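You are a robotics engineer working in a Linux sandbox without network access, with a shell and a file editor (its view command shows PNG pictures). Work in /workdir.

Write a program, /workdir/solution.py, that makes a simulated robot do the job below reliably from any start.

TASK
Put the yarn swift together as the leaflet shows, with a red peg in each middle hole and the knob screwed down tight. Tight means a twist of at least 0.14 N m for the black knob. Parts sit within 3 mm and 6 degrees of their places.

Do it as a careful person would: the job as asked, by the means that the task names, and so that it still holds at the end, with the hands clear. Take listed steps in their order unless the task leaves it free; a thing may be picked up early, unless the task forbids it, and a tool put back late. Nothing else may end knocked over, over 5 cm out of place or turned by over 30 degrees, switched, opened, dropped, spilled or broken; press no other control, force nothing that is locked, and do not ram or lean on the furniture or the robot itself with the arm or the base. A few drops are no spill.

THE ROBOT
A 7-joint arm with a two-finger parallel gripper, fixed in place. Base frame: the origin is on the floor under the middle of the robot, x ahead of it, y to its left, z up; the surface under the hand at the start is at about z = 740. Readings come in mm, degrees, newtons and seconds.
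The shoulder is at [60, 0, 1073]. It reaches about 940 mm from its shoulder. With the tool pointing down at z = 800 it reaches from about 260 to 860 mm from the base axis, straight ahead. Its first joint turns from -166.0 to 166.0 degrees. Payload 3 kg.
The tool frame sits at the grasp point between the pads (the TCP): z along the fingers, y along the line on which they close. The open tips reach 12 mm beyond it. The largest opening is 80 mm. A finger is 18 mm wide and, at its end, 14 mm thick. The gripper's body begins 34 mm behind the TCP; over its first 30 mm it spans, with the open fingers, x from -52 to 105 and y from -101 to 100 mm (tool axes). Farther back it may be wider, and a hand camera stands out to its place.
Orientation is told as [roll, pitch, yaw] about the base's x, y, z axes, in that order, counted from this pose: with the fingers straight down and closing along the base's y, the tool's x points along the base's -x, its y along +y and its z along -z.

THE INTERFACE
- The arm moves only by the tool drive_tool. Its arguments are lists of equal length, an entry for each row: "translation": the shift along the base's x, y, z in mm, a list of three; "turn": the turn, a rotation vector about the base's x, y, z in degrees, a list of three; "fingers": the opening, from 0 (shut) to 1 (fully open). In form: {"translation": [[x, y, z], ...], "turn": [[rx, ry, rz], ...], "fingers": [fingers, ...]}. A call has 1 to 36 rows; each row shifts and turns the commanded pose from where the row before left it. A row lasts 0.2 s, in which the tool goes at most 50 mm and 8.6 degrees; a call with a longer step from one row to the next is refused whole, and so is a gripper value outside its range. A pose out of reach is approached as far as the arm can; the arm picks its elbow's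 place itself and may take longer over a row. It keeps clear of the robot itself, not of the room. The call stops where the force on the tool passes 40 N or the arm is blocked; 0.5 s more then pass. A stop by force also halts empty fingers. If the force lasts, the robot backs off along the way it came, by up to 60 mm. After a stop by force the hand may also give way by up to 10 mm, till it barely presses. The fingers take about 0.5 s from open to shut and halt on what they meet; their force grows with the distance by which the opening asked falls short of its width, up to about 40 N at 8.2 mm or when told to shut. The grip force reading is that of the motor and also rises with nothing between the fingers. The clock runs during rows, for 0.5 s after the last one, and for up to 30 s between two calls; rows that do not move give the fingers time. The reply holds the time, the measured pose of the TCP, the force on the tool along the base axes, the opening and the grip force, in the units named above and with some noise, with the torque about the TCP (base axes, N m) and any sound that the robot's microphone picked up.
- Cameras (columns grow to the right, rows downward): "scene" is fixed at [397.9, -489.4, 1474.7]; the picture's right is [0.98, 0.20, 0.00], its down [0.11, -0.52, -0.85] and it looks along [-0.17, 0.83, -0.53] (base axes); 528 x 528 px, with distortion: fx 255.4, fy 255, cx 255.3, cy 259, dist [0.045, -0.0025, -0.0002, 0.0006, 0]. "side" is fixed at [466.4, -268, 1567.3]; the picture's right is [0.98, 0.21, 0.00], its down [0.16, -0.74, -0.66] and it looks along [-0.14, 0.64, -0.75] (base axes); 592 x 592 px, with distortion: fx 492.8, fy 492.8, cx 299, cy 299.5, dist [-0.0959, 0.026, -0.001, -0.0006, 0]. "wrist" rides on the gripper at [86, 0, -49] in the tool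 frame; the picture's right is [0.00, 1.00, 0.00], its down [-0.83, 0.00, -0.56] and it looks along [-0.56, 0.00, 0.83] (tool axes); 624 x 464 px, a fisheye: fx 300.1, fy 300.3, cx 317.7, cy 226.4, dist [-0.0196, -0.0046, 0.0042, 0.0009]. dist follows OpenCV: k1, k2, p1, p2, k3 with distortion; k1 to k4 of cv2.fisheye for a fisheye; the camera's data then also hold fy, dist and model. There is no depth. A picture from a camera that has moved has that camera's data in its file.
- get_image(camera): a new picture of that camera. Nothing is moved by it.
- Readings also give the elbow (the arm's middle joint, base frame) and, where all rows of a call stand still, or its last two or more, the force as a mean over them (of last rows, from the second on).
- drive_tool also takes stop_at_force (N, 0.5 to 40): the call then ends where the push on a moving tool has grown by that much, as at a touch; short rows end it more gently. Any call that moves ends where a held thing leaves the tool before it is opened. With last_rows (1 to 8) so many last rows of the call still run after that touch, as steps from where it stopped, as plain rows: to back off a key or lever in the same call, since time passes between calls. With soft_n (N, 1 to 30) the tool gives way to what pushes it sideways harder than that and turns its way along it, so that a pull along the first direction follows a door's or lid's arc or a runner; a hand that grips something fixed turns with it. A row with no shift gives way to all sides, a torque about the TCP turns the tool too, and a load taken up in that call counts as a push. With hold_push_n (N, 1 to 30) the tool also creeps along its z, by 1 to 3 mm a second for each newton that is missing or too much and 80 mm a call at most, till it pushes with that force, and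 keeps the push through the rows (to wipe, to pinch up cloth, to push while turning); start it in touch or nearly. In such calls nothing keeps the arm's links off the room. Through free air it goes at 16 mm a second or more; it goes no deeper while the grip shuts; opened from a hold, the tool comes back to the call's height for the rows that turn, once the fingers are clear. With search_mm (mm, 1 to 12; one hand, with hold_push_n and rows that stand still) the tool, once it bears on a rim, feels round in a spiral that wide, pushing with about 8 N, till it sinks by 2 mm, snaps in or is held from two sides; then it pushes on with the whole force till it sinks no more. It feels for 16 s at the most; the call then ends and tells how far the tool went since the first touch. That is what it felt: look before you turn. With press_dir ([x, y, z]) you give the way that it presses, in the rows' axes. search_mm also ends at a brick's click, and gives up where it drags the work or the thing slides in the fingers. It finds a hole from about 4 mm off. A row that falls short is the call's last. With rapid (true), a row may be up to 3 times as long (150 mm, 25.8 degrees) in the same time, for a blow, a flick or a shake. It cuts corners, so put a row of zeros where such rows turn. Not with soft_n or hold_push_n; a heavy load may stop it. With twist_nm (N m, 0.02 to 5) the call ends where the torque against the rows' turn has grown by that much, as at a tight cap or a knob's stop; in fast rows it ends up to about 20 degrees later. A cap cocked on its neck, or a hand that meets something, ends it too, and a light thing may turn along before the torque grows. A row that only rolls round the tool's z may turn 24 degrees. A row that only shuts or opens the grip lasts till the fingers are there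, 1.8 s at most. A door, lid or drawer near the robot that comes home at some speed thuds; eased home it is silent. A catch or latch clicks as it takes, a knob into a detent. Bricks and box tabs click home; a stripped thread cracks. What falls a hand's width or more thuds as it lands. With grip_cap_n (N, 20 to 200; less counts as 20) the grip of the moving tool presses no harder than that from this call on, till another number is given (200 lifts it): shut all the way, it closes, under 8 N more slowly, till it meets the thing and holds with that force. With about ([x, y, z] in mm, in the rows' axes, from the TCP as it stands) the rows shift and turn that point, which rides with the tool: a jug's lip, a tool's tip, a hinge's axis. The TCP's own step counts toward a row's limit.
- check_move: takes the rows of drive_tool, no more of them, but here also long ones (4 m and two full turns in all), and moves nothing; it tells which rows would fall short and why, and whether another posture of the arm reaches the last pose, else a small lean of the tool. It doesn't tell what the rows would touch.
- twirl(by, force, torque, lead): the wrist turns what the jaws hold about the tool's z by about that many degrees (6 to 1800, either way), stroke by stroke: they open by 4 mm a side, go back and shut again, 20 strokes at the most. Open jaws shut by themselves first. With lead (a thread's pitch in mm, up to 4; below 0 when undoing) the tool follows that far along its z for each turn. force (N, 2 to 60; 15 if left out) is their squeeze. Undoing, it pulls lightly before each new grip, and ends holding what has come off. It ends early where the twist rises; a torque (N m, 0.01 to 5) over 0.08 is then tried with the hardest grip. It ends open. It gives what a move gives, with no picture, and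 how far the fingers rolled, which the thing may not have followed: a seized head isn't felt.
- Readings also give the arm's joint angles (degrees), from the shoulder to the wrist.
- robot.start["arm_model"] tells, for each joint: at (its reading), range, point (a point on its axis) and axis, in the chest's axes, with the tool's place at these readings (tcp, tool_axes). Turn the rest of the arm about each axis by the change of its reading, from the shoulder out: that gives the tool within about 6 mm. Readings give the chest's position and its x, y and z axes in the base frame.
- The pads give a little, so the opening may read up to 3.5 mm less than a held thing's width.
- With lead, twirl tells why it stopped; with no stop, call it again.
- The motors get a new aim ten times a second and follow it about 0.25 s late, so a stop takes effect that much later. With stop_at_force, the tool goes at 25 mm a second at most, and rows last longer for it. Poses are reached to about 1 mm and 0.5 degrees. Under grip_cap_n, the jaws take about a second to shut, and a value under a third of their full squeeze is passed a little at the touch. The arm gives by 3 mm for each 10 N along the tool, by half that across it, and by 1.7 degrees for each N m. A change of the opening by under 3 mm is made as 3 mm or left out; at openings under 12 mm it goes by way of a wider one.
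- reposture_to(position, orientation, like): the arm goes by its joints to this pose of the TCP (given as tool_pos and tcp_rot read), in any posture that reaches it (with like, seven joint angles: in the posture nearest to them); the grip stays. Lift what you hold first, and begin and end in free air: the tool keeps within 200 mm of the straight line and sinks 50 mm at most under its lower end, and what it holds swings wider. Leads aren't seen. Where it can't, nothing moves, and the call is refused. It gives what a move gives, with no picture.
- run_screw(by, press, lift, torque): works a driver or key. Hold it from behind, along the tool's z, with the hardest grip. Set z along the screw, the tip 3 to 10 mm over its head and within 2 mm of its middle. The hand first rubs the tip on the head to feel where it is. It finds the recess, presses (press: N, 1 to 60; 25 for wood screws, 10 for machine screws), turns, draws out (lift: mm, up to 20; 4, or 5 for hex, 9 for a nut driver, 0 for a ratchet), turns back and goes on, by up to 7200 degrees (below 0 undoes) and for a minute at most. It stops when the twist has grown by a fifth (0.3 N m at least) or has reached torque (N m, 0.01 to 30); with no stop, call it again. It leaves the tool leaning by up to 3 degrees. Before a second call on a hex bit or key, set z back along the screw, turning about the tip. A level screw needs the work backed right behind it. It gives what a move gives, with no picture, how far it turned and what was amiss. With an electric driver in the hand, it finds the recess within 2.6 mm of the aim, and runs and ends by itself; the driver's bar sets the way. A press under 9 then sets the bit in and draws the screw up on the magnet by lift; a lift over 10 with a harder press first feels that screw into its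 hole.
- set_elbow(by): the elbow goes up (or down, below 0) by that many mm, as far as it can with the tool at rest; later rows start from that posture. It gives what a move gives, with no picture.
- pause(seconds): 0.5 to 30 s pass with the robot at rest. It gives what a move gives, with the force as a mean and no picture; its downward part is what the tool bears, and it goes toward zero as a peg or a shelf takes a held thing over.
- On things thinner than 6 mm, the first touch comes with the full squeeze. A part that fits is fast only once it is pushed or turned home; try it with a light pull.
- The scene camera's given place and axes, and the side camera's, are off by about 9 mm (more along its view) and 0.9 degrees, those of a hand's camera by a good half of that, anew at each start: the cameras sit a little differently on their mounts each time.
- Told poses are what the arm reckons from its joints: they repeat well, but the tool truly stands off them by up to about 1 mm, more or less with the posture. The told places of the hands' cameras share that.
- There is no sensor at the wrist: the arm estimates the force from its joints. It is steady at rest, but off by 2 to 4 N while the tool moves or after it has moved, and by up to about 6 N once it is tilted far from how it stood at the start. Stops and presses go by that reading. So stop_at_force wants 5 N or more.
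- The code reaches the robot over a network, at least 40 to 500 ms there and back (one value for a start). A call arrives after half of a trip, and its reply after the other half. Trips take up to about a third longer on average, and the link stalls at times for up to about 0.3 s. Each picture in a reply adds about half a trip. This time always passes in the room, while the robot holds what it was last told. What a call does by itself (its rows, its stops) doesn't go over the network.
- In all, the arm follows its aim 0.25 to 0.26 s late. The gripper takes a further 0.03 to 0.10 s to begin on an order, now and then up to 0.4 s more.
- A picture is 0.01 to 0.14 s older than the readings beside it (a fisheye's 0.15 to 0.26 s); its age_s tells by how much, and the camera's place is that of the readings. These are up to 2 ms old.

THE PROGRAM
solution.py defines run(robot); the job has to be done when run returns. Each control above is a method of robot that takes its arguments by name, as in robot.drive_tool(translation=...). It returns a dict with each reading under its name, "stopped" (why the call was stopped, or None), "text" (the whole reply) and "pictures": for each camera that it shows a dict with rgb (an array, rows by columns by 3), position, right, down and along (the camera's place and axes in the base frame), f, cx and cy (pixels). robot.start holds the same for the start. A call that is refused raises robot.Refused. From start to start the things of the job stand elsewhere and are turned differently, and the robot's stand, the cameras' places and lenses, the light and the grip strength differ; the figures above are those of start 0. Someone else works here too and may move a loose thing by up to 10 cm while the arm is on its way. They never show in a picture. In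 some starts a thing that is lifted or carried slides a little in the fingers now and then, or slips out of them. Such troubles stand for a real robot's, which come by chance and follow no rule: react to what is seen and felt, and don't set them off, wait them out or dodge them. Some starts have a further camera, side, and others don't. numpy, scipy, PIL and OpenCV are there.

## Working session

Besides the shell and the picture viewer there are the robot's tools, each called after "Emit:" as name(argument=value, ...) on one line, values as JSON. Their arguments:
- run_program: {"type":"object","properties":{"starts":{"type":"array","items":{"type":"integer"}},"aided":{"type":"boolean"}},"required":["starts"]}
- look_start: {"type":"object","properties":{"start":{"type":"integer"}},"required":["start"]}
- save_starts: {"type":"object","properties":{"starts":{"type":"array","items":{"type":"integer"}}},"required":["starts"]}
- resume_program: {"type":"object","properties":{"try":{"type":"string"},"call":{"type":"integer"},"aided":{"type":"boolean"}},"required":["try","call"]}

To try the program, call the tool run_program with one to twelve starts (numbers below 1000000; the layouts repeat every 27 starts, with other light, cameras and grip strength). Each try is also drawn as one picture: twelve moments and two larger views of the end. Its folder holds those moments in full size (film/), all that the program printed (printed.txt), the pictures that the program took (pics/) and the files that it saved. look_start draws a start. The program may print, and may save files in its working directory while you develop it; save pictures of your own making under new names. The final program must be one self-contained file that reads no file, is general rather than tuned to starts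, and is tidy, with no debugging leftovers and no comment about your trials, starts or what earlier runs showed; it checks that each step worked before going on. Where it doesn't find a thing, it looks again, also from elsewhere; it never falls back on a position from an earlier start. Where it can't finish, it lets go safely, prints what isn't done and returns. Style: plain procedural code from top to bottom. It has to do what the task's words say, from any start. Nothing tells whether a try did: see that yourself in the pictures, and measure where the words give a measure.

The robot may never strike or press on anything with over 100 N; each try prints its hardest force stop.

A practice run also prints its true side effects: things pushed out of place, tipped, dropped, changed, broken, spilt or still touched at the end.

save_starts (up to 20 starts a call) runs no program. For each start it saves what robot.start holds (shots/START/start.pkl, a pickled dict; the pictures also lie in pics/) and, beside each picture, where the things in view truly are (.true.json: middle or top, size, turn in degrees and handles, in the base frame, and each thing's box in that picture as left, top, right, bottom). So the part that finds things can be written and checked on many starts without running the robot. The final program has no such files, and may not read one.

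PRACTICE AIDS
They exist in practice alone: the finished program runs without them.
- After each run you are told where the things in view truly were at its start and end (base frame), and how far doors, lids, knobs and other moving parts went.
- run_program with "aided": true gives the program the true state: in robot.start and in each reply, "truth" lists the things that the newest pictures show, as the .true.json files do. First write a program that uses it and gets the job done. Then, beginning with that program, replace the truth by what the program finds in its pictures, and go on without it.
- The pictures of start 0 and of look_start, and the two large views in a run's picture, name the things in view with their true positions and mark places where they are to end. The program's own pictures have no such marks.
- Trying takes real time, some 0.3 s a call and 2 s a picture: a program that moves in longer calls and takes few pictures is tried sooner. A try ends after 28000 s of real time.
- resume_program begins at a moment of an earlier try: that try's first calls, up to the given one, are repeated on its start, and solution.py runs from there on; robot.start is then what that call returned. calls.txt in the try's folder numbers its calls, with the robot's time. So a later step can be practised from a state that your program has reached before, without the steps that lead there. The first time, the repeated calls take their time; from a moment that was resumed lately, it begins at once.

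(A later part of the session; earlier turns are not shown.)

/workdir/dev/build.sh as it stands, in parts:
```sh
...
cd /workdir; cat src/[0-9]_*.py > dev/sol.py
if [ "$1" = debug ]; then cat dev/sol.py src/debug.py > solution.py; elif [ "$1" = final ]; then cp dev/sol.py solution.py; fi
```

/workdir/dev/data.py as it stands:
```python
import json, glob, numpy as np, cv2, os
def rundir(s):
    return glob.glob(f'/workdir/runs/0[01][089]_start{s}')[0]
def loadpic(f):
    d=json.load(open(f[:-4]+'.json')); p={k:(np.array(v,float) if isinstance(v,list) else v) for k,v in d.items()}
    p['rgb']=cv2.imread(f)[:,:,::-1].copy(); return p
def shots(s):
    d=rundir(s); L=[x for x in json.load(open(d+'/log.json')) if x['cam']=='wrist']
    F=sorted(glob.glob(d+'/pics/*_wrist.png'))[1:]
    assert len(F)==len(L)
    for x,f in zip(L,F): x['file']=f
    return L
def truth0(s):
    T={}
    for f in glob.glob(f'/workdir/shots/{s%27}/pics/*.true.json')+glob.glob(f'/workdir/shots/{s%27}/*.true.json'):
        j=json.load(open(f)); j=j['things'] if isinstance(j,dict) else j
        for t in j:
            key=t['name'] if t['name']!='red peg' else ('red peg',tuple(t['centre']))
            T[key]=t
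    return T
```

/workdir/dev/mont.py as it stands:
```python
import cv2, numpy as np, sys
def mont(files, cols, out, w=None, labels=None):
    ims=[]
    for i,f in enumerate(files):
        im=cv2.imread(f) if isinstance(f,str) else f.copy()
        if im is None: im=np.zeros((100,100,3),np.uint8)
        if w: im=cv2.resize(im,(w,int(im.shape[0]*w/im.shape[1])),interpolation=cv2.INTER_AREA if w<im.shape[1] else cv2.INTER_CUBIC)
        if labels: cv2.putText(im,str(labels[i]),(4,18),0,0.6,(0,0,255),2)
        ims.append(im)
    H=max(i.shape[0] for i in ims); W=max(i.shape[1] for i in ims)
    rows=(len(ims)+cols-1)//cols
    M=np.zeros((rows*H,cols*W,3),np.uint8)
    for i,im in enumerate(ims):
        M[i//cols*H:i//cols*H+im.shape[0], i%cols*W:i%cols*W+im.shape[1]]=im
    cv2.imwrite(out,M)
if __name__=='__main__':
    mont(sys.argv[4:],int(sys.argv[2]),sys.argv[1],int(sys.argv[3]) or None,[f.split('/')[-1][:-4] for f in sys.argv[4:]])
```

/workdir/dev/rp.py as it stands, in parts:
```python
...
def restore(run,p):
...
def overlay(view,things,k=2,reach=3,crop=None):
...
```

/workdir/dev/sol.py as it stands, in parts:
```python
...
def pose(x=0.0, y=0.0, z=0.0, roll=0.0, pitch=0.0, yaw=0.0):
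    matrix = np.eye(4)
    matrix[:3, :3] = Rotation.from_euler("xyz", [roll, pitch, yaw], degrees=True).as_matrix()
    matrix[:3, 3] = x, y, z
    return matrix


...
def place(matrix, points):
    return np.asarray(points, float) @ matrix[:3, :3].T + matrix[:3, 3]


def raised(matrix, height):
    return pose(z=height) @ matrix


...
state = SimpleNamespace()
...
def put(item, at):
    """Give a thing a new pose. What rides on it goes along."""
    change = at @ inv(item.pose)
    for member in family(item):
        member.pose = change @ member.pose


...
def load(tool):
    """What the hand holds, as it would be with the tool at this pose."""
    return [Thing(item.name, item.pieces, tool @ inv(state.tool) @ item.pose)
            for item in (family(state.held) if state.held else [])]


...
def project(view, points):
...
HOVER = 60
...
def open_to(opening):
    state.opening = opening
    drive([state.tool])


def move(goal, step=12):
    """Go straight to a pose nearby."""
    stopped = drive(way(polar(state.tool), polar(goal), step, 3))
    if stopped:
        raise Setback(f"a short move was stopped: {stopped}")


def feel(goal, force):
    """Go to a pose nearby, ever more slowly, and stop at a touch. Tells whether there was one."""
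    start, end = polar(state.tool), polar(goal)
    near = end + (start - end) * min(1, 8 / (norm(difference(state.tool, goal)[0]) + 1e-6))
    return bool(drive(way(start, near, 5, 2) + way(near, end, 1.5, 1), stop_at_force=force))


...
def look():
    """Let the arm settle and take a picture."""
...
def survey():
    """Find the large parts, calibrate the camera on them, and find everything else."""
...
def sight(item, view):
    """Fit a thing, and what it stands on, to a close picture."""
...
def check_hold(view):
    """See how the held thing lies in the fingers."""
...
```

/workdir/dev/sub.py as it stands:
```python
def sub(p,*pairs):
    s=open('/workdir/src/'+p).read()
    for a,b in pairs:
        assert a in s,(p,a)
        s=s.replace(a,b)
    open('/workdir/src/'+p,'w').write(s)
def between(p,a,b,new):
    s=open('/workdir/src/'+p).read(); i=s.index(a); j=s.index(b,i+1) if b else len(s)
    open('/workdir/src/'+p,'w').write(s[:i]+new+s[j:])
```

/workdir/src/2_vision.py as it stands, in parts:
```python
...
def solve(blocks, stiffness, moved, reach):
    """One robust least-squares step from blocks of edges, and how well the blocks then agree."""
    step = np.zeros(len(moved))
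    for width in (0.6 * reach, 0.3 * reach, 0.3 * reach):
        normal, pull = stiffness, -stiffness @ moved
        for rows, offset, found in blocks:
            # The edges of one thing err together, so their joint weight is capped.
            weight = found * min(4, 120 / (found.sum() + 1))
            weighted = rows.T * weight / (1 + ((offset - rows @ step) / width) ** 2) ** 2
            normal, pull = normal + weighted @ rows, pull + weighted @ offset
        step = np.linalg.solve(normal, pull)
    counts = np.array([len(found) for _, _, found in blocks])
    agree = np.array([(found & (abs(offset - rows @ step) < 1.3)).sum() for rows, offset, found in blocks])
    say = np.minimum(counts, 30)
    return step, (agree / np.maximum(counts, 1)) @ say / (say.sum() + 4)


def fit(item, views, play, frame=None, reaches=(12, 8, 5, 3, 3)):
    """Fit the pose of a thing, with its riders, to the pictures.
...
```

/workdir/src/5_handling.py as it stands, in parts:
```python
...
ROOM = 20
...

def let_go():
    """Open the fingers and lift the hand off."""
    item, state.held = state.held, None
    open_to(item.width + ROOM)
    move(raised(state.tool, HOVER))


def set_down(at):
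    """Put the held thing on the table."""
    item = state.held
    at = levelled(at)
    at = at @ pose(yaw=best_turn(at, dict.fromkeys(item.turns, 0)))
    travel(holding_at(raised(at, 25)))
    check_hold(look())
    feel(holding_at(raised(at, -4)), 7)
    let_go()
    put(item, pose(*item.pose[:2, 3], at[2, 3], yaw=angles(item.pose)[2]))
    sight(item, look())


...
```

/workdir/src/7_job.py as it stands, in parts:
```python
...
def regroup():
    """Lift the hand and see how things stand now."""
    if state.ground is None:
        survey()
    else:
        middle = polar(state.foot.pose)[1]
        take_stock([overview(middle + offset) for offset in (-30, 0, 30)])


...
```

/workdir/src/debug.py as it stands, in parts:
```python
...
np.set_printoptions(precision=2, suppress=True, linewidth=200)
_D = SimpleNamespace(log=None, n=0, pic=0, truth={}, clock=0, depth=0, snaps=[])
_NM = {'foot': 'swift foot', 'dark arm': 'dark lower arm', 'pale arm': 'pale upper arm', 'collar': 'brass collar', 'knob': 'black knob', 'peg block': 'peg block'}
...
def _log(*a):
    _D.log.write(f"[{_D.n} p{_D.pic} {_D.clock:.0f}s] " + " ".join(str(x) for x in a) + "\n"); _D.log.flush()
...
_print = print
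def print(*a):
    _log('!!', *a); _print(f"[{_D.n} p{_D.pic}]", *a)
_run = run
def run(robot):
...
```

```bash
cd /workdir && cat > /tmp/e.py <<'E'
from sub import *
sub('2_vision.py',("""    agree = np.array([(found & (abs(offset - rows @ step) < 1.3)).sum() for rows, offset, found in blocks])
""","""    # An edge agrees if it lies within about a pixel and half a millimetre of the model.
    agree = np.array([(found & (abs(offset - rows @ step) < 1 + 0.45 * norm(rows[:, :3], axis=1))).sum()
                      for rows, offset, found in blocks])
"""))
between('5_handling.py','def let_go','def set_down','''def let_go():
    """Open the fingers, see that the thing clings to neither, and lift the hand off."""
    item, state.held = state.held, None
    at, tool = item.pose, state.tool
    for nudge in (0, 2, -2):
        open_to(item.width + 5)
        feel(raised(tool @ pose(x=nudge), -3), 7)
        open_to(item.width + ROOM)
        put(item, at)
        confirmed = fit(item, [look()], (2, 2, 2, 3, 3, 3), None, (28, 16, 9, 5, 3))
        if confirmed > 0.5 and abs(place(inv(state.tool), place(item.pose, (0, 0, item.grips[0][1])))[1]) < 5:
            break
    move(raised(state.tool, HOVER))


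''')
sub('7_job.py',('''    """Lift the hand and see how things stand now."""
    if state.ground is None:
        survey()
    else:
''','''    """Lift the hand and see how things stand now."""
    if state.ground is None:
        survey()
    else:
        if state.tool[2, 3] < state.table + 200:
            move(raised(state.tool, HOVER))
'''))
sub('debug.py',('''    _log('!!', *a); _print(f"[{_D.n} p{_D.pic}]", *a)
''','''    _log('!!', *a); _D.said += 1
    if _D.said < 5 or not a[0].startswith('Setback'): _print(f"[{_D.n} p{_D.pic}]", a[0][:110] if a[0].startswith('Setback') else a[0])
'''),("depth=0,","said=0,"))
E
dev/py /tmp/e.py && dev/build.sh debug && cat > dev/tr <<'E'
#!/usr/bin/env python3
"""dev/tr prefix: troubles seen in the logs (in-hand slides, stops, setbacks)"""
import sys,glob,re
for d in sorted(glob.glob('/workdir/runs/'+sys.argv[1]+'*'),key=lambda s:int(s.split('start')[-1])):
    out=[];last=None
    for l in open(d+'/log.txt'):
        n=l.split()[0][1:]
        if '== pick' in l: last=None
        m=re.search(r'fit (.*) 1 held q ([\d.]+) \[(.*?)\]',l)
        if m:
            v=[float(x) for x in m[3].split()]; nm=m[1]
            if last is None: last=[v[0] if 'arm' in nm else 0,0,{'foot':-64,'knob':-23}.get(nm,-78.5 if 'peg' in nm else -17),0,0,0]; first=True
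            if float(m[2])>0.5 and abs(v[4])<9 and max(abs(v[0]-last[0])/1.5,abs(v[2]-last[2]),abs(v[4]-last[4])/1.5)>1.8 or (abs(v[4])>=9 and not first and abs(v[4]-last[4])>2.7): out.append(f'{n}:{nm} slide x{v[0]-last[0]:.0f} z{v[2]-last[2]:.0f} p{v[4]-last[4]:.0f}')
            if float(m[2])>0.5: last=v; first=False
            else: out.append(f'{n}:{nm} q{m[2]}')
        if "'stopped'" in l and 'TOUCH' not in l and 'twirl' not in l: out.append(f"{n}:STOP "+l.split("'stopped':")[1].strip()[:70])
        if 'feel True' in l and 'twirl' not in l:
            v=[float(x) for x in l.split('[')[2].split(']')[0].split()]
            if abs(v[2])>7: out.append(f'{n}:touch{v[2]}')
    print(d.split('/')[-1],'; '.join(out[:12]))
E
chmod +x dev/tr; dev/tr 014; dev/tr 015
```

```text
014_start0 
014_start1 
014_start2 31:foot slide x0 z-2 p0; 34:foot slide x-1 z-25 p1
014_start3 34:foot slide x-1 z-25 p0; 54:collar slide x-0 z-2 p-1
015_start7 
015_start9 77:dark arm q0.50; 77:dark arm q0.50; 80:dark arm slide x7 z-1 p1; 255:touch-10.2; 259:touch-10.8
015_start10 81:dark arm slide x1 z-4 p-5; 188:peg 3 slide x1 z-5 p-1
015_start13 148:knob slide x4 z-3 p9; 148:knob slide x7 z14 p-45; 151:knob slide x-5 z-13 p42; 151:knob q0.50; 151:knob slide x-5 z-10 p30; 151:knob q0.48; 151:knob slide x-7 z-14 p46; 151:knob q0.48
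015_start15 81:pale arm slide x1 z-6 p-4
015_start17 
015_start18 106:pale arm slide x1 z-5 p-4; 184:peg 3 slide x2 z-3 p-1
015_start20 32:STOP 'stopped in row 4: the force on the tool passed its limit at 40 N (the; 122:touch-10.6; 249:peg 2 slide x-0 z-3 p0
```

Emit:
run_program(starts=[4,5,6,8,11,12,14,18,19,21,22,23], aided=true)

```text
start 4: the program ran to its end; ended at 525 s after 273 calls; force stops 0; side effects: none; picture: runs/018_start4/film.png
truly, at the start (base frame, mm): swift foot middle [462.0, 454.0, 781.0], turned 156.0 degrees; brass collar middle [235.0, 381.0, 747.0], turned 147.0 degrees; dark lower arm middle [245.0, 466.0, 750.0], turned -47.0 degrees; pale upper arm middle [590.0, 135.0, 750.0], turned -59.0 degrees; red peg middle [659.0, 401.0, 799.0], turned -53.0 degrees; red peg middle [689.0, 361.0, 799.0], turned -53.0 degrees; red peg middle [720.0, 321.0, 799.0], turned -53.0 degrees; red peg middle [750.0, 281.0, 799.0], turned -53.0 degrees; black knob middle [307.0, 743.0, 755.0], turned -3.0 degrees
truly, at the end (base frame, mm): swift foot middle [462.0, 453.0, 781.0], turned 156.0 degrees; brass collar middle [462.0, 453.0, 781.0], turned -179.0 degrees; dark lower arm middle [462.0, 454.0, 798.0], turned -161.0 degrees; pale upper arm middle [462.0, 454.0, 798.0], turned -71.0 degrees; red peg middle [325.0, 405.0, 847.0], turned -26.0 degrees; red peg middle [414.0, 590.0, 847.0], turned -116.0 degrees; red peg middle [598.0, 502.0, 847.0], turned -25.0 degrees; red peg middle [509.0, 316.0, 847.0], turned -85.0 degrees; black knob middle [462.0, 453.0, 825.0], turned -13.0 degrees
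[273 p72] The yarn swift is put together.
calls 273 pics 72 clock 525 cpu 25

start 5: the program ran to its end; ended at 824 s after 505 calls; force stops 0; side effects: none; picture: runs/018_start5/film.png
truly, at the start (base frame, mm): swift foot middle [514.0, 620.0, 781.0], turned 22.0 degrees; brass collar middle [358.0, 455.0, 747.0], turned 55.0 degrees; dark lower arm middle [251.0, 472.0, 750.0], turned -46.0 degrees; pale upper arm middle [703.0, 177.0, 750.0], turned 134.0 degrees; red peg middle [793.0, 284.0, 799.0], turned -61.0 degrees; red peg middle [817.0, 240.0, 799.0], turned -61.0 degrees; red peg middle [841.0, 197.0, 799.0], turned -61.0 degrees; red peg middle [865.0, 153.0, 799.0], turned -61.0 degrees; black knob middle [469.0, 343.0, 755.0], turned 130.0 degrees
truly, at the end (base frame, mm): swift foot middle [478.0, 505.0, 781.0], turned 33.0 degrees; brass collar middle [478.0, 505.0, 781.0], turned 84.0 degrees; dark lower arm middle [478.0, 505.0, 798.0], turned -175.0 degrees; pale upper arm middle [478.0, 505.0, 798.0], turned 95.0 degrees; red peg middle [334.0, 492.0, 847.0], turned -40.0 degrees; red peg middle [465.0, 649.0, 847.0], turned -130.0 degrees; red peg middle [491.0, 360.0, 847.0], turned -40.0 degrees; red peg middle [623.0, 518.0, 847.0], turned 19.0 degrees; black knob middle [478.0, 505.0, 825.0], turned 130.0 degrees
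[32 p9] Setback: the foot is not in the fingers
[52 p14] Setback: the foot is not in the fingers
[75 p20] Setback: the foot is not in the fingers
[95 p25] Setback: the foot is not in the fingers
[505 p133] The yarn swift is put together.
calls 505 pics 133 clock 824 cpu 42

start 6: the program ran to its end; ended at 585 s after 326 calls; force stops 0; side effects: none; picture: runs/018_start6/film.png
truly, at the start (base frame, mm): swift foot middle [576.0, 374.0, 781.0], turned 66.0 degrees; brass collar middle [476.0, 528.0, 747.0], turned -139.0 degrees; dark lower arm middle [387.0, 697.0, 750.0], turned 41.0 degrees; pale upper arm middle [593.0, 84.0, 750.0], turned -47.0 degrees; red peg middle [684.0, 212.0, 799.0], turned -55.0 degrees; red peg middle [713.0, 171.0, 799.0], turned -55.0 degrees; red peg middle [742.0, 130.0, 799.0], turned -55.0 degrees; red peg middle [770.0, 89.0, 799.0], turned -55.0 degrees; black knob middle [326.0, 358.0, 755.0], turned 15.0 degrees
truly, at the end (base frame, mm): swift foot middle [575.0, 375.0, 781.0], turned 66.0 degrees; brass collar middle [575.0, 375.0, 781.0], turned -130.0 degrees; dark lower arm middle [575.0, 375.0, 798.0], turned -175.0 degrees; pale upper arm middle [575.0, 375.0, 798.0], turned -85.0 degrees; red peg middle [562.0, 519.0, 847.0], turned 50.0 degrees; red peg middle [432.0, 362.0, 847.0], turned -41.0 degrees; red peg middle [720.0, 387.0, 847.0], turned -40.0 degrees; red peg middle [588.0, 230.0, 847.0], turned -85.0 degrees; black knob middle [575.0, 375.0, 825.0], turned 10.0 degrees
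[326 p87] The yarn swift is put together.
calls 326 pics 87 clock 584 cpu 30

start 8: the program ran to its end; ended at 568 s after 277 calls; force stops 0; side effects: none; picture: runs/018_start8/film.png
truly, at the start (base frame, mm): swift foot middle [470.0, 498.0, 781.0], turned -157.0 degrees; brass collar middle [393.0, 606.0, 747.0], turned 28.0 degrees; dark lower arm middle [350.0, 694.0, 750.0], turned -135.0 degrees; pale upper arm middle [542.0, 137.0, 750.0], turned -60.0 degrees; red peg middle [677.0, 186.0, 799.0], turned -14.0 degrees; red peg middle [726.0, 174.0, 799.0], turned -14.0 degrees; red peg middle [774.0, 161.0, 799.0], turned -14.0 degrees; red peg middle [823.0, 149.0, 799.0], turned -14.0 degrees; black knob middle [296.0, 403.0, 755.0], turned 40.0 degrees
truly, at the end (base frame, mm): swift foot middle [470.0, 498.0, 781.0], turned -156.0 degrees; brass collar middle [470.0, 498.0, 781.0], turned -61.0 degrees; dark lower arm middle [470.0, 498.0, 798.0], turned 180.0 degrees; pale upper arm middle [469.0, 498.0, 798.0], turned -90.0 degrees; red peg middle [470.0, 643.0, 847.0], turned 45.0 degrees; red peg middle [325.0, 498.0, 847.0], turned -45.0 degrees; red peg middle [615.0, 497.0, 847.0], turned -45.0 degrees; red peg middle [468.0, 353.0, 847.0], turned -61.0 degrees; black knob middle [470.0, 498.0, 824.0], turned 26.0 degrees
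[277 p73] The yarn swift is put together.
calls 277 pics 73 clock 568 cpu 27

start 11: the program ran to its end; ended at 720 s after 460 calls; force stops 0; side effects: none; picture: runs/018_start11/film.png
truly, at the start (base frame, mm): swift foot middle [578.0, 573.0, 781.0], turned -76.0 degrees; brass collar middle [176.0, 760.0, 747.0], turned 17.0 degrees; dark lower arm middle [272.0, 545.0, 750.0], turned 134.0 degrees; pale upper arm middle [663.0, 139.0, 750.0], turned 156.0 degrees; red peg middle [713.0, 364.0, 799.0], turned -12.0 degrees; red peg middle [762.0, 354.0, 799.0], turned -12.0 degrees; red peg middle [811.0, 344.0, 799.0], turned -12.0 degrees; red peg middle [860.0, 333.0, 799.0], turned -12.0 degrees; black knob middle [357.0, 615.0, 755.0], turned -168.0 degrees
truly, at the end (base frame, mm): swift foot middle [518.0, 468.0, 781.0], turned -83.0 degrees; brass collar middle [518.0, 468.0, 781.0], turned -12.0 degrees; dark lower arm middle [518.0, 468.0, 798.0], turned 1.0 degrees; pale upper arm middle [518.0, 468.0, 798.0], turned 91.0 degrees; red peg middle [375.0, 467.0, 847.0], turned -44.0 degrees; red peg middle [516.0, 613.0, 847.0], turned -134.0 degrees; red peg middle [519.0, 323.0, 847.0], turned -8.0 degrees; red peg middle [662.0, 470.0, 847.0], turned 46.0 degrees; black knob middle [518.0, 468.0, 825.0], turned -178.0 degrees
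[32 p9] Setback: the foot is not in the fingers
[33 p9] Setback: a short move was stopped: stopped in row 1: the held thing left the tool; the commanded pose is now t
[314 p83] Setback: the peg 1 does not go into its seat
[369 p99] Setback: the peg 1 does not go into its seat
[460 p125] The yarn swift is put together.
calls 460 pics 125 clock 720 cpu 44

start 12: the program ran to its end; ended at 553 s after 308 calls; force stops 0; side effects: none; picture: runs/018_start12/film.png
truly, at the start (base frame, mm): swift foot middle [498.0, 523.0, 781.0], turned 115.0 degrees; brass collar middle [249.0, 411.0, 747.0], turned -16.0 degrees; dark lower arm middle [255.0, 488.0, 750.0], turned -44.0 degrees; pale upper arm middle [653.0, 172.0, 750.0], turned 108.0 degrees; red peg middle [691.0, 412.0, 799.0], turned -58.0 degrees; red peg middle [718.0, 370.0, 799.0], turned -58.0 degrees; red peg middle [745.0, 328.0, 799.0], turned -58.0 degrees; red peg middle [771.0, 285.0, 799.0], turned -58.0 degrees; black knob middle [315.0, 522.0, 755.0], turned -147.0 degrees; peg block middle [731.0, 349.0, 749.0], turned -58.0 degrees
truly, at the end (base frame, mm): swift foot middle [483.0, 462.0, 781.0], turned 119.0 degrees; brass collar middle [483.0, 462.0, 781.0], turned 13.0 degrees; dark lower arm middle [483.0, 462.0, 798.0], turned -155.0 degrees; pale upper arm middle [483.0, 462.0, 798.0], turned -65.0 degrees; red peg middle [421.0, 593.0, 847.0], turned -110.0 degrees; red peg middle [351.0, 401.0, 847.0], turned -20.0 degrees; red peg middle [614.0, 524.0, 847.0], turned -20.0 degrees; red peg middle [544.0, 331.0, 847.0], turned -80.0 degrees; black knob middle [483.0, 462.0, 825.0], turned 123.0 degrees
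[308 p81] The yarn swift is put together.
calls 308 pics 81 clock 553 cpu 28

start 14: the program ran to its end; ended at 545 s after 276 calls; force stops 0; side effects: none; picture: runs/018_start14/film.png
truly, at the start (base frame, mm): swift foot middle [397.0, 487.0, 781.0], turned -137.0 degrees; brass collar middle [496.0, 424.0, 747.0], turned 144.0 degrees; dark lower arm middle [162.0, 445.0, 750.0], turned -39.0 degrees; pale upper arm middle [569.0, 128.0, 750.0], turned -45.0 degrees; red peg middle [626.0, 263.0, 799.0], turned -16.0 degrees; red peg middle [674.0, 249.0, 799.0], turned -16.0 degrees; red peg middle [722.0, 235.0, 799.0], turned -16.0 degrees; red peg middle [770.0, 221.0, 799.0], turned -16.0 degrees; black knob middle [373.0, 661.0, 755.0], turned -115.0 degrees; peg block middle [698.0, 242.0, 749.0], turned -16.0 degrees; leaflet middle [727.0, 528.0, 873.0], turned -43.0 degrees
truly, at the end (base frame, mm): swift foot middle [395.0, 487.0, 781.0], turned -137.0 degrees; brass collar middle [395.0, 487.0, 781.0], turned 102.0 degrees; dark lower arm middle [395.0, 487.0, 798.0], turned -120.0 degrees; pale upper arm middle [395.0, 487.0, 798.0], turned 150.0 degrees; red peg middle [270.0, 560.0, 847.0], turned -75.0 degrees; red peg middle [468.0, 613.0, 847.0], turned 15.0 degrees; red peg middle [323.0, 362.0, 847.0], turned 15.0 degrees; red peg middle [521.0, 413.0, 847.0], turned -3.0 degrees; black knob middle [395.0, 487.0, 825.0], turned 12.0 degrees
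[276 p72] The yarn swift is put together.
calls 276 pics 72 clock 545 cpu 27

start 18: the program ran to its end; ended at 817 s after 408 calls; force stops 0; side effects: none; picture: runs/018_start18/film.png
truly, at the start (base frame, mm): swift foot middle [629.0, 570.0, 781.0], turned 4.0 degrees; brass collar middle [307.0, 770.0, 747.0], turned -29.0 degrees; dark lower arm middle [260.0, 584.0, 750.0], turned -39.0 degrees; pale upper arm middle [580.0, 251.0, 750.0], turned -50.0 degrees; red peg middle [640.0, 323.0, 799.0], turned -35.0 degrees; red peg middle [681.0, 294.0, 799.0], turned -35.0 degrees; red peg middle [722.0, 266.0, 799.0], turned -35.0 degrees; red peg middle [763.0, 237.0, 799.0], turned -35.0 degrees; black knob middle [372.0, 722.0, 755.0], turned 82.0 degrees
truly, at the end (base frame, mm): swift foot middle [540.0, 463.0, 781.0], turned 12.0 degrees; brass collar middle [541.0, 463.0, 781.0], turned -23.0 degrees; dark lower arm middle [540.0, 463.0, 798.0], turned 0.0 degrees; pale upper arm middle [540.0, 463.0, 798.0], turned -91.0 degrees; red peg middle [543.0, 608.0, 847.0], turned -136.0 degrees; red peg middle [395.0, 463.0, 847.0], turned -45.0 degrees; red peg middle [686.0, 462.0, 847.0], turned -45.0 degrees; red peg middle [538.0, 319.0, 847.0], turned -91.0 degrees; black knob middle [540.0, 463.0, 825.0], turned 70.0 degrees
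[102 p29] Setback: the collar does not go into its seat
[147 p42] Setback: the collar does not go into its seat
[408 p111] The yarn swift is put together.
calls 408 pics 111 clock 816 cpu 32

start 19: the program ran to its end; ended at 650 s after 320 calls; force stops 0; side effects: none; picture: runs/018_start19/film.png
truly, at the start (base frame, mm): swift foot middle [486.0, 464.0, 781.0], turned 59.0 degrees; brass collar middle [127.0, 731.0, 747.0], turned -16.0 degrees; dark lower arm middle [315.0, 393.0, 750.0], turned 126.0 degrees; pale upper arm middle [577.0, 54.0, 750.0], turned -57.0 degrees; red peg middle [713.0, 217.0, 799.0], turned -66.0 degrees; red peg middle [733.0, 171.0, 799.0], turned -66.0 degrees; red peg middle [753.0, 125.0, 799.0], turned -66.0 degrees; red peg middle [773.0, 79.0, 799.0], turned -66.0 degrees; black knob middle [189.0, 624.0, 755.0], turned -124.0 degrees
truly, at the end (base frame, mm): swift foot middle [485.0, 464.0, 781.0], turned 58.0 degrees; brass collar middle [485.0, 464.0, 781.0], turned -18.0 degrees; dark lower arm middle [486.0, 464.0, 798.0], turned -1.0 degrees; pale upper arm middle [485.0, 464.0, 798.0], turned -91.0 degrees; red peg middle [489.0, 609.0, 847.0], turned 45.0 degrees; red peg middle [341.0, 468.0, 847.0], turned -46.0 degrees; red peg middle [630.0, 461.0, 847.0], turned -46.0 degrees; red peg middle [482.0, 319.0, 847.0], turned -105.0 degrees; black knob middle [485.0, 464.0, 824.0], turned -155.0 degrees
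[320 p86] The yarn swift is put together.
calls 320 pics 86 clock 649 cpu 29

start 21: the program ran to its end; ended at 404 s after 283 calls; force stops 0; side effects: none; picture: runs/018_start21/film.png
truly, at the start (base frame, mm): swift foot middle [606.0, 513.0, 781.0], turned -164.0 degrees; brass collar middle [439.0, 553.0, 747.0], turned -8.0 degrees; dark lower arm middle [333.0, 505.0, 750.0], turned -38.0 degrees; pale upper arm middle [651.0, 204.0, 750.0], turned -34.0 degrees; red peg middle [690.0, 348.0, 799.0], turned -45.0 degrees; red peg middle [725.0, 312.0, 799.0], turned -45.0 degrees; red peg middle [760.0, 277.0, 799.0], turned -45.0 degrees; red peg middle [795.0, 242.0, 799.0], turned -45.0 degrees; black knob middle [338.0, 831.0, 755.0], turned -73.0 degrees
truly, at the end (base frame, mm): swift foot middle [595.0, 502.0, 781.0], turned -167.0 degrees; brass collar middle [439.0, 553.0, 747.0], turned -8.0 degrees; dark lower arm middle [333.0, 505.0, 750.0], turned -38.0 degrees; pale upper arm middle [651.0, 204.0, 750.0], turned -34.0 degrees; red peg middle [690.0, 348.0, 799.0], turned -45.0 degrees; red peg middle [725.0, 312.0, 799.0], turned -45.0 degrees; red peg middle [760.0, 277.0, 799.0], turned -45.0 degrees; red peg middle [795.0, 242.0, 799.0], turned -45.0 degrees; black knob middle [338.0, 831.0, 755.0], turned -73.0 degrees; leaflet middle [676.0, 768.0, 873.0], turned -50.0 degrees; peg block middle [743.0, 295.0, 749.0], turned -45.0 degrees
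[32 p9] Setback: the foot is not in the fingers
[55 p15] Setback: the foot is not in the fingers
[78 p21] Setback: the foot is not in the fingers
[101 p27] Setback: the foot is not in the fingers
[283 p74] Not done: the collar is not on; the dark arm is not on; the pale arm is not on; the knob is not on; the knob is not tight; 4 middle holes have no peg
calls 283 pics 74 clock 404 cpu 29

start 22: the program ran to its end; ended at 568 s after 318 calls; force stops 0; side effects: none; picture: runs/018_start22/film.png
truly, at the start (base frame, mm): swift foot middle [631.0, 522.0, 781.0], turned -97.0 degrees; brass collar middle [549.0, 386.0, 747.0], turned 75.0 degrees; dark lower arm middle [196.0, 592.0, 750.0], turned 142.0 degrees; pale upper arm middle [716.0, 157.0, 750.0], turned 130.0 degrees; red peg middle [755.0, 319.0, 799.0], turned -39.0 degrees; red peg middle [795.0, 288.0, 799.0], turned -39.0 degrees; red peg middle [834.0, 256.0, 799.0], turned -39.0 degrees; red peg middle [873.0, 225.0, 799.0], turned -39.0 degrees; black knob middle [251.0, 671.0, 755.0], turned 21.0 degrees
truly, at the end (base frame, mm): swift foot middle [481.0, 490.0, 781.0], turned -100.0 degrees; brass collar middle [481.0, 490.0, 781.0], turned 41.0 degrees; dark lower arm middle [481.0, 490.0, 798.0], turned 1.0 degrees; pale upper arm middle [480.0, 490.0, 798.0], turned -89.0 degrees; red peg middle [336.0, 488.0, 847.0], turned -45.0 degrees; red peg middle [479.0, 635.0, 847.0], turned 47.0 degrees; red peg middle [482.0, 345.0, 847.0], turned -44.0 degrees; red peg middle [625.0, 492.0, 847.0], turned 30.0 degrees; black knob middle [481.0, 490.0, 824.0], turned 5.0 degrees
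[128 p34] Setback: the knob is no longer where it was
[318 p84] The yarn swift is put together.
calls 318 pics 84 clock 567 cpu 30

start 23: the program ran to its end; ended at 589 s after 268 calls; force stops 0; side effects: none; picture: runs/018_start23/film.png
truly, at the start (base frame, mm): swift foot middle [319.0, 496.0, 781.0], turned 46.0 degrees; brass collar middle [387.0, 615.0, 747.0], turned -74.0 degrees; dark lower arm middle [423.0, 418.0, 750.0], turned -131.0 degrees; pale upper arm middle [513.0, 125.0, 750.0], turned 151.0 degrees; red peg middle [651.0, 255.0, 799.0], turned -31.0 degrees; red peg middle [694.0, 229.0, 799.0], turned -31.0 degrees; red peg middle [737.0, 203.0, 799.0], turned -31.0 degrees; red peg middle [780.0, 177.0, 799.0], turned -31.0 degrees; black knob middle [350.0, 699.0, 755.0], turned -142.0 degrees
truly, at the end (base frame, mm): swift foot middle [320.0, 496.0, 781.0], turned 46.0 degrees; brass collar middle [320.0, 496.0, 781.0], turned -89.0 degrees; dark lower arm middle [319.0, 496.0, 798.0], turned -145.0 degrees; pale upper arm middle [319.0, 496.0, 798.0], turned -55.0 degrees; red peg middle [236.0, 616.0, 847.0], turned -100.0 degrees; red peg middle [200.0, 413.0, 847.0], turned -10.0 degrees; red peg middle [438.0, 579.0, 847.0], turned -10.0 degrees; red peg middle [402.0, 377.0, 847.0], turned -43.0 degrees; black knob middle [320.0, 496.0, 824.0], turned -129.0 degrees
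[268 p70] The yarn swift is put together.
calls 268 pics 70 clock 588 cpu 26
```

```bash
cd /workdir; dev/tr 018 | cut -c1-420; dev/lg 018_start21 27 33 200; dev/lg 018_start11 27 34 200;  dev/lg 014_start3 27 38 200
```

```text
018_start4 195:peg 3 slide x0 z-3 p-0
018_start5 31:foot slide x-1 z-26 p0; 32:STOP 'stopped in row 3: the held thing left the tool; the commanded pose is; 52:STOP 'stopped in row 6: the held thing left the tool; the commanded pose is; 74:foot slide x-1 z-26 p0; 75:STOP 'stopped in row 3: the held thing left the tool; the commanded pose is; 95:STOP 'stopped in row 6: the held thing left the tool; the commanded pose is; 117:foot slide x0 z-25 p0; 118:STOP
018_start6 86:dark arm slide x1 z-3 p-3; 89:dark arm slide x1 z-3 p-2
018_start8 34:collar slide x0 z-2 p-0; 180:peg 3 slide x3 z-1 p-2
018_start11 31:foot slide x0 z-5 p0; 33:STOP 'stopped in row 1: the held thing left the tool; the commanded pose is; 295:touch-10.4; 302:touch-10.5; 309:touch-10.5; 313:touch-10.6; 337:touch-10.4; 357:touch-10.7; 361:touch-10.4; 368:touch-10.6; 395:touch-11.0; 399:touch-10.7
018_start12 230:touch-11.1
018_start14 
018_start18 65:touch-35.0; 68:collar slide x-1 z0 p4; 81:touch-34.8; 91:touch-35.1; 101:touch-35.5; 119:touch-35.3; 126:touch-35.8; 133:touch-35.2; 146:touch-35.5; 187:dark arm slide x0 z-3 p-2; 190:dark arm slide x1 z-5 p-5
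018_start19 
018_start21 31:foot slide x-2 z-25 p1; 32:STOP 'stopped in row 3: the held thing left the tool; the commanded pose is; 54:foot slide x-1 z-27 p-0; 55:STOP 'stopped in row 3: the held thing left the tool; the commanded pose is; 77:foot slide x-1 z-26 p1; 78:STOP 'stopped in row 3: the held thing left the tool; the commanded pose is; 100:foot slide x-0 z-25 p0; 101:STOP 'stopped in row 3: the held thing left the tool; 
018_start22 34:foot slide x-1 z-8 p1; 113:pale arm slide x0 z-3 p-2
018_start23 88:pale arm slide x8 z0 p1; 88:pale arm slide x-10 z22 p12; 88:pale arm q0.10; 88:pale arm q0.41; 92:pale arm slide x-7 z-5 p-4
[27 p8 47s] > drive 1 [605.6, 514.2, 803.5] [-0.1, -0.3, 76.3] F [1.2, 0.3, 0.0] gap 30.0 
[28 p8 48s] > drive 1 [606.0, 513.7, 802.6] [0.0, -0.3, 76.3] F [3.0, -0.1, 0.3] gap 9.9 
[29 p8 50s] > drive 6 [606.3, 513.4, 828.9] [0.0, -0.4, 76.3] F [1.1, 0.6, -11.9] gap 7.2 
[31 p9 51s] fit foot 1 held q 0.88 [ -1.66 0.57 -89.25 0.04 0.52 -0.01] err [-0.5 0.7 -0.5] tilt 0
[31 p9 51s] == set_down
[31 p9 51s] best_turn 75
[31 p9 51s] route [[750, 43, 829, 0, 33], [750, 43, 879, 0, 33], [675, 44, 879, -1, 32], [675, 44, 854, -1, 32]] 0.0s
[32 p9 52s] > drive 10 [605.6, 513.8, 867.8] [0.0, -0.3, 76.3] F [1.3, -0.1, 1.0] gap 0.0 {'stopped': 'row 3: the held thing left the tool; the commanded pose is now the measured one', 'stopped in row
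[32 p9 52s] !! Setback: the foot is not in the fingers
[32 p9 52s] == regroup
[33 p9 54s] > drive 6 [605.8, 513.4, 927.9] [0.1, -0.2, 76.3] F [1.4, 2.1, 0.5] gap 0.0 
[33 p9 54s] route [[749, 43, 928, 0, 33], [749, 43, 928, 0, 33], [470, 13, 1150, 0, 0], [470, 13, 1150, 0, 0]] 0.0s
[27 p8 46s] > drive 1 [576.1, 574.2, 803.3] [0.1, 0.4, 74.4] F [1.5, -2.0, 1.7] gap 29.6 
[28 p8 47s] > drive 1 [576.6, 574.0, 803.8] [0.0, 0.4, 74.4] F [2.4, -2.3, 2.3] gap 9.9 
[29 p8 50s] > drive 6 [576.2, 574.2, 833.3] [0.1, 0.5, 74.4] F [1.4, -0.3, -17.8] gap 9.9 
[31 p9 51s] fit foot 1 held q 0.87 [ 0.48 0.81 -68.55 -0.05 0.19 0. ] err [-1. 1.9 -0.3] tilt 0
[31 p9 51s] == set_down
[31 p9 51s] best_turn 75
[31 p9 51s] route [[773, 48, 833, 0, 26], [773, 48, 833, 0, 26], [654, 46, 833, 0, 29], [654, 46, 833, 0, 29]] 0.0s
[32 p9 53s] > drive 6 [516.9, 468.5, 835.2] [-0.2, -0.3, 74.6] F [0.8, -2.4, -3.2] gap 0.0 
[32 p9 53s] !! Setback: the foot is not in the fingers
[32 p9 53s] == regroup
[33 p9 53s] > drive 6 [516.8, 468.2, 837.4] [-0.2, -0.3, 74.5] F [1.0, -2.0, -0.6] gap 0.0 {'stopped': 'row 1: the held thing left the tool; the commanded pose is now the measured one', 'stopped in ro
[33 p9 53s] !! Setback: a short move was stopped: row 1: the held thing left the tool; the commanded pose is now the measured one
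[33 p9 53s] == regroup
[34 p9 56s] > drive 6 [516.3, 468.4, 895.4] [-0.1, -0.2, 74.5] F [1.0, -2.4, 0.3] gap 0.0 
[34 p9 56s] route [[654, 46, 895, 0, 29], [654, 46, 895, 0, 29], [470, 16, 1150, 0, 0], [470, 16, 1150, 0, 0]] 0.0s
[27 p8 55s] > drive 1 [462.0, 570.7, 803.3] [0.2, -0.1, 72.3] F [0.1, 0.2, -0.2] gap 30.0 
[28 p8 56s] > drive 1 [462.3, 570.6, 803.4] [0.1, -0.1, 72.1] F [2.2, 0.7, -0.2] gap 9.8 
[29 p8 58s] > drive 6 [461.1, 571.4, 833.1] [0.2, 0.0, 72.3] F [-0.2, -0.2, -17.9] gap 9.8 
[31 p9 59s] fit foot 1 held q 0.86 [ 0.06 1.09 -65.32 -0. 0.56 0.02] err [-0.5 1.4 -0.3] tilt 0
[31 p9 59s] == set_down
[31 p9 59s] best_turn 90
[31 p9 59s] route [[699, 55, 833, 0, 17], [699, 55, 833, 0, 17], [643, 55, 830, -1, 33], [643, 55, 830, -1, 33]] 0.0s
[32 p9 62s] > drive 5 [432.0, 523.9, 830.6] [-0.3, -0.5, 87.7] F [-0.4, -0.3, -16.7] gap 7.2 
[34 p10 63s] fit foot 1 held q 0.88 [ -0.74 1.6 -90.72 0.44 0.74 0.02] err [-0.7 0.4 -0.2] tilt 0
[35 p10 65s] > drive 4 7 [432.2, 523.6, 830.8] [-0.3, -0.4, 87.6] F [1.1, 0.0, -18.9] gap 7.2 {'stopped': "row 4: TOUCH; th
[35 p10 65s] feel True [ 0.2 0.5 -4.7]
[36 p10 67s] > drive 1 [432.4, 523.2, 831.3] [-0.5, -0.6, 87.6] F [-0.7, 0.3, -0.4] gap 30.1 
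[37 p10 69s] > drive 6 [432.4, 523.3, 890.7] [-0.4, -0.6, 87.6] F [-0.3, 0.9, -0.4] gap 30.1 
```

```bash
cd /workdir && dev/lg 018_start18 55 72 150 | grep -v route; echo ...; dev/lg 018_start18 155 168 150 | grep -v route; echo;  dev/lg 018_start11 286 302 150 | grep -v -E "route|fit foot"
```

```text
[55 p15 106s] fit collar 1 held q 0.75 [ -3.45 -0.12 -16.5 -0.16 9.49 0.02] err [-0.3 -0.3 -0.7] tilt 0
[55 p15 106s] best_turn 315
[56 p15 112s] > drive 22 [540.4, 462.5, 863.1] [0.1, -9.4, 30.0] F [0.2, -0.7, -0.3] gap 35.5 
[58 p16 114s] fit collar 1 held q 0.86 [ -3.56 -0.14 -16.58 -0.06 9.73 0.01] err [-0.4 -0.3 0. ] tilt 1
[58 p16 114s] fit foot 1 q 0.88 [540.26 462.78 739.65 -0. -0. 75.25] err [ 0.3 -0.2 -0.3] tilt 0
[59 p16 116s] > drive 2 [541.2, 462.6, 842.8] [0.1, -9.5, 30.0] F [0.5, -0.5, -0.4] gap 35.5 
[61 p17 117s] fit collar 1 held q 0.88 [ -3.61 -0.13 -16.55 -0.03 9.75 0.01] err [ 0.3 -0.5 0.4] tilt 1
[61 p17 117s] fit foot 1 q 0.88 [540.6 462.75 739.5 0. -0. 75.25] err [ 0.6 -0.3 -0.5] tilt 0
[62 p17 119s] > drive 1 [541.7, 463.0, 842.0] [-0.1, -9.8, 30.1] F [0.3, -0.7, -0.5] gap 35.5 
[64 p18 121s] fit collar 1 held q 0.87 [ -3.59 -0.12 -16.54 -0.02 9.66 -0.01] err [-0.3 -0. 0.1] tilt 0
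[64 p18 121s] fit foot 1 q 0.88 [540.61 462.71 739.48 0. -0. 75.25] err [ 0.6 -0.3 -0.5] tilt 0
[65 p18 124s] > drive 16 12 [541.2, 463.5, 823.9] [-0.2, -9.8, 30.6] F [1.4, 1.0, 0.0] gap 35.5 {'stopped': "row 7: TOUCH; th
[65 p18 124s] feel True [ 0. -0.3 -35. ]
[66 p18 125s] > drive 1 [541.4, 463.5, 828.5] [-0.2, -9.7, 30.0] F [0.1, 0.7, -2.3] gap 35.5 
[68 p19 126s] fit collar 1 held q 0.88 [ -4.41 -0.12 -16.27 -0.28 14.15 0.03] err [ 0.3 0.3 -0.1] tilt 5
[68 p19 126s] fit foot 1 q 0.88 [540.59 462.83 739.63 0. -0. 75.25] err [ 0.6 -0.2 -0.4] tilt 0
[69 p19 129s] > drive 2 [540.8, 462.1, 829.5] [0.5, -14.2, 30.3] F [0.9, 1.7, 0.3] gap 35.5 
[71 p20 130s] fit collar 1 held q 0.88 [ -4.42 -0.16 -16.26 -0.29 14.13 0.03] err [-0.7 0.4 0.3] tilt 0
[71 p20 130s] fit foot 1 q 0.78 [540.63 462.98 739.68 0. -0. 75.25] err [ 0.6 -0. -0.3] tilt 0
[72 p20 132s] > drive 1 [541.8, 462.6, 828.9] [0.1, -13.9, 29.8] F [0.6, 1.1, 0.0] gap 35.5 
...
[155 p44 254s] > drive 11 [190.9, 451.4, 1148.5] [0.3, 0.1, 73.7] F [0.1, 1.7, -0.4] gap 35.5 
[157 p45 255s] fit foot 3 q 0.96 [540.58 462.37 740.27 0. -0. 75.25] 
[157 p45 255s] fit dark arm 3 q 0.92 [260.78 583.14 740.76 -0. 0. 140.86] 
[157 p45 255s] fit pale arm 3 q 0.95 [580.34 250.22 740.13 0. 0. 130. ] 
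[157 p45 255s] fit leaflet 3 q 0.94 [733.53 675.2 741.39 0. 0. -42.94] 
[157 p45 255s] fit peg block 3 q 0.96 [701.45 279.74 739.76 -0. 0. 145.24] 
[157 p45 255s] fit knob 3 q 0.74 [372.57 721.1 740.11 0. -0. -0.87] 
[157 p45 255s] cross yaw 0 7.7
[157 p45 255s] == insert collar 
[157 p45 255s] == pick collar 
[157 p45 255s] best_turn 15
[158 p45 262s] > drive 21 [540.5, 461.6, 862.9] [-0.1, -22.0, 89.9] F [0.8, 0.4, -0.2] gap 35.5 
[160 p46 263s] fit collar 1 held q 0.83 [ -6.07 -0.06 -18.06 0.09 23.05 -0.01] err [ 0.1 0. -0.1] tilt 1
[160 p46 263s] fit foot 1 q 0.87 [540.71 463. 739.6 -0. 0. 75.25] err [ 0.7 0. -0.4] tilt 0
[161 p46 265s] > drive 2 [540.5, 462.1, 844.0] [-0.1, -23.2, 90.4] F [-0.1, -1.0, 0.0] gap 35.5 
[163 p47 267s] fit collar 1 held q 0.83 [ -6.15 -0.08 -18.01 0.06 23.08 -0.01] err [-0.1 -0.9 0.2] tilt 0
[163 p47 267s] fit foot 1 q 0.80 [540.63 462.87 739.53 -0. -0. 75.25] err [ 0.6 -0.1 -0.5] tilt 0
[164 p47 272s] > drive 16 12 [540.8, 461.3, 793.4] [-0.1, -23.3, 90.4] F [-1.8, 0.8, 3.5] gap 35.5 
[164 p47 272s] feel False [-0.3 0.2 -2.4]
[164 p47 272s] == leave_seated collar 
[165 p47 273s] > drive 1 [540.8, 461.2, 792.4] [-0.1, -23.3, 90.4] F [-1.7, 1.6, 2.2] gap 40.7 
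[166 p47 275s] > drive 3 7 [540.8, 461.5, 789.7] [-0.1, -23.3, 90.4] F [-1.0, 1.6, 1.6] gap 40.7 
[166 p47 275s] feel False [ 0. -0.2 0.7]
[167 p47 276s] > drive 1 [540.9, 461.5, 789.9] [-0.1, -23.3, 90.4] F [-1.0, 1.6, 1.6] gap 55.9 

[287 p76 524s] fit peg 1 1 held q 0.85 [-36.38 0.27 -69.45 -0.33 28. 0.19] err [-1.2 2.6 0.2] tilt 2
[287 p76 524s] fit dark arm 1 q 0.89 [517.43 469.9 787.66 -0.27 -0.19 0.02] err [-0.6 1.9 -0.3] tilt 0
[288 p76 525s] > drive 1 [663.4, 468.5, 891.9] [0.6, -27.8, 89.4] F [1.5, -1.5, 0.8] gap 15.8 
[290 p77 526s] fit peg 1 1 held q 0.83 [-36.42 0.23 -69.39 -0.35 28.08 0.18] err [-0.5 2.8 0.3] tilt 2
[290 p77 526s] fit dark arm 1 q 0.90 [517.25 469.81 787.95 -0.25 -0.19 0.06] err [-0.8 1.9 -0. ] tilt 0
[291 p77 527s] > drive 1 [663.2, 468.7, 891.3] [0.3, -28.3, 90.0] F [1.0, -1.3, -0.5] gap 15.8 
[293 p78 528s] fit peg 1 1 held q 0.80 [-36.25 0.18 -69.55 -0.38 27.85 0.19] err [-1.4 2.9 0.1] tilt 1
[293 p78 528s] fit dark arm 1 q 0.90 [517.29 469.81 787.86 -0.24 -0.23 0.03] err [-0.8 1.9 -0.1] tilt 0
[294 p78 530s] > drive 1 [662.4, 469.5, 892.3] [0.7, -27.5, 89.5] F [1.0, -1.3, 0.4] gap 15.8 
[295 p78 531s] > drive 10 6 [662.6, 469.1, 878.3] [0.5, -28.0, 89.5] F [1.2, -0.7, 2.3] gap 15.8 {'stopped': "row 5: TOUCH; th
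[295 p78 531s] feel True [ 0.4 0.4 -10.4]
[296 p78 532s] > drive 2 [663.3, 469.7, 891.5] [0.5, -28.0, 89.6] F [2.3, -1.1, 0.5] gap 15.8 
[298 p79 533s] fit peg 1 1 held q 0.84 [-36.49 0.23 -69.37 -0.35 28.11 0.19] err [-1.6 2.5 0.4] tilt 2
[298 p79 533s] fit dark arm 1 q 0.95 [516.57 469.55 788.14 -0.19 -0.14 0.54] err [-1.5 1.6 0.1] tilt 0
[299 p79 534s] > drive 1 [662.4, 470.4, 891.9] [0.5, -28.0, 90.1] F [2.0, -0.6, 0.3] gap 15.8 
[301 p80 535s] fit peg 1 1 held q 0.82 [-36.42 0.19 -69.4 -0.37 28.07 0.19] err [-1.3 2.8 0.3] tilt 2
[301 p80 535s] fit dark arm 1 q 0.96 [516.88 469.79 788.27 -0.28 -0.05 0.38] err [-1.1 1.8 0.3] tilt 0
[302 p80 538s] > drive 10 6 [662.8, 470.0, 878.3] [0.5, -28.0, 90.1] F [1.3, -0.3, 3.1] gap 15.8 {'stopped': "row 6: TOUCH; th
[302 p80 538s] feel True [ -0.1 0.3 -10.5]
```

```bash
cd /workdir && cat > /tmp/a.py <<'E'
from rp import *
ims=[]
for run,p,base in (('018_start18',16,'foot'),('018_start18',18,'foot'),('018_start18',47,'foot'),('018_start11',78,'dark')):
    v=restore(run,p); check_hold(v); v.load=load(state.tool); b=getattr(state,base); sight(b,v)
    c=project(v,place(state.held.pose,[(0,0,0 if base=='foot' else 45)]))[0].astype(int)
    x0=int(np.clip(c[0]-150,0,324)); y0=int(np.clip(c[1]-(170 if base=='foot' else 150),0,164))
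    im=overlay(v,[state.held,b],3)
    if base=='foot':
        for z,r in ((81,4),(66,5),(50,5),(34,5)):
            for q in project(v,place(b.pose,[(r*np.cos(a),r*np.sin(a),z) for a in np.arange(0,6.28,.4)])): cv2.circle(im,(int(q[0]*3+1),int(q[1]*3+1)),1,(0,0,255),-1)
    ims.append(im[y0*3:(y0+300)*3,x0*3:(x0+300)*3])
cv2.imwrite('view/a.png',np.vstack([np.hstack(ims[:2]),np.hstack(ims[2:])]))
E
dev/py /tmp/a.py
```

```text
(no output)
```

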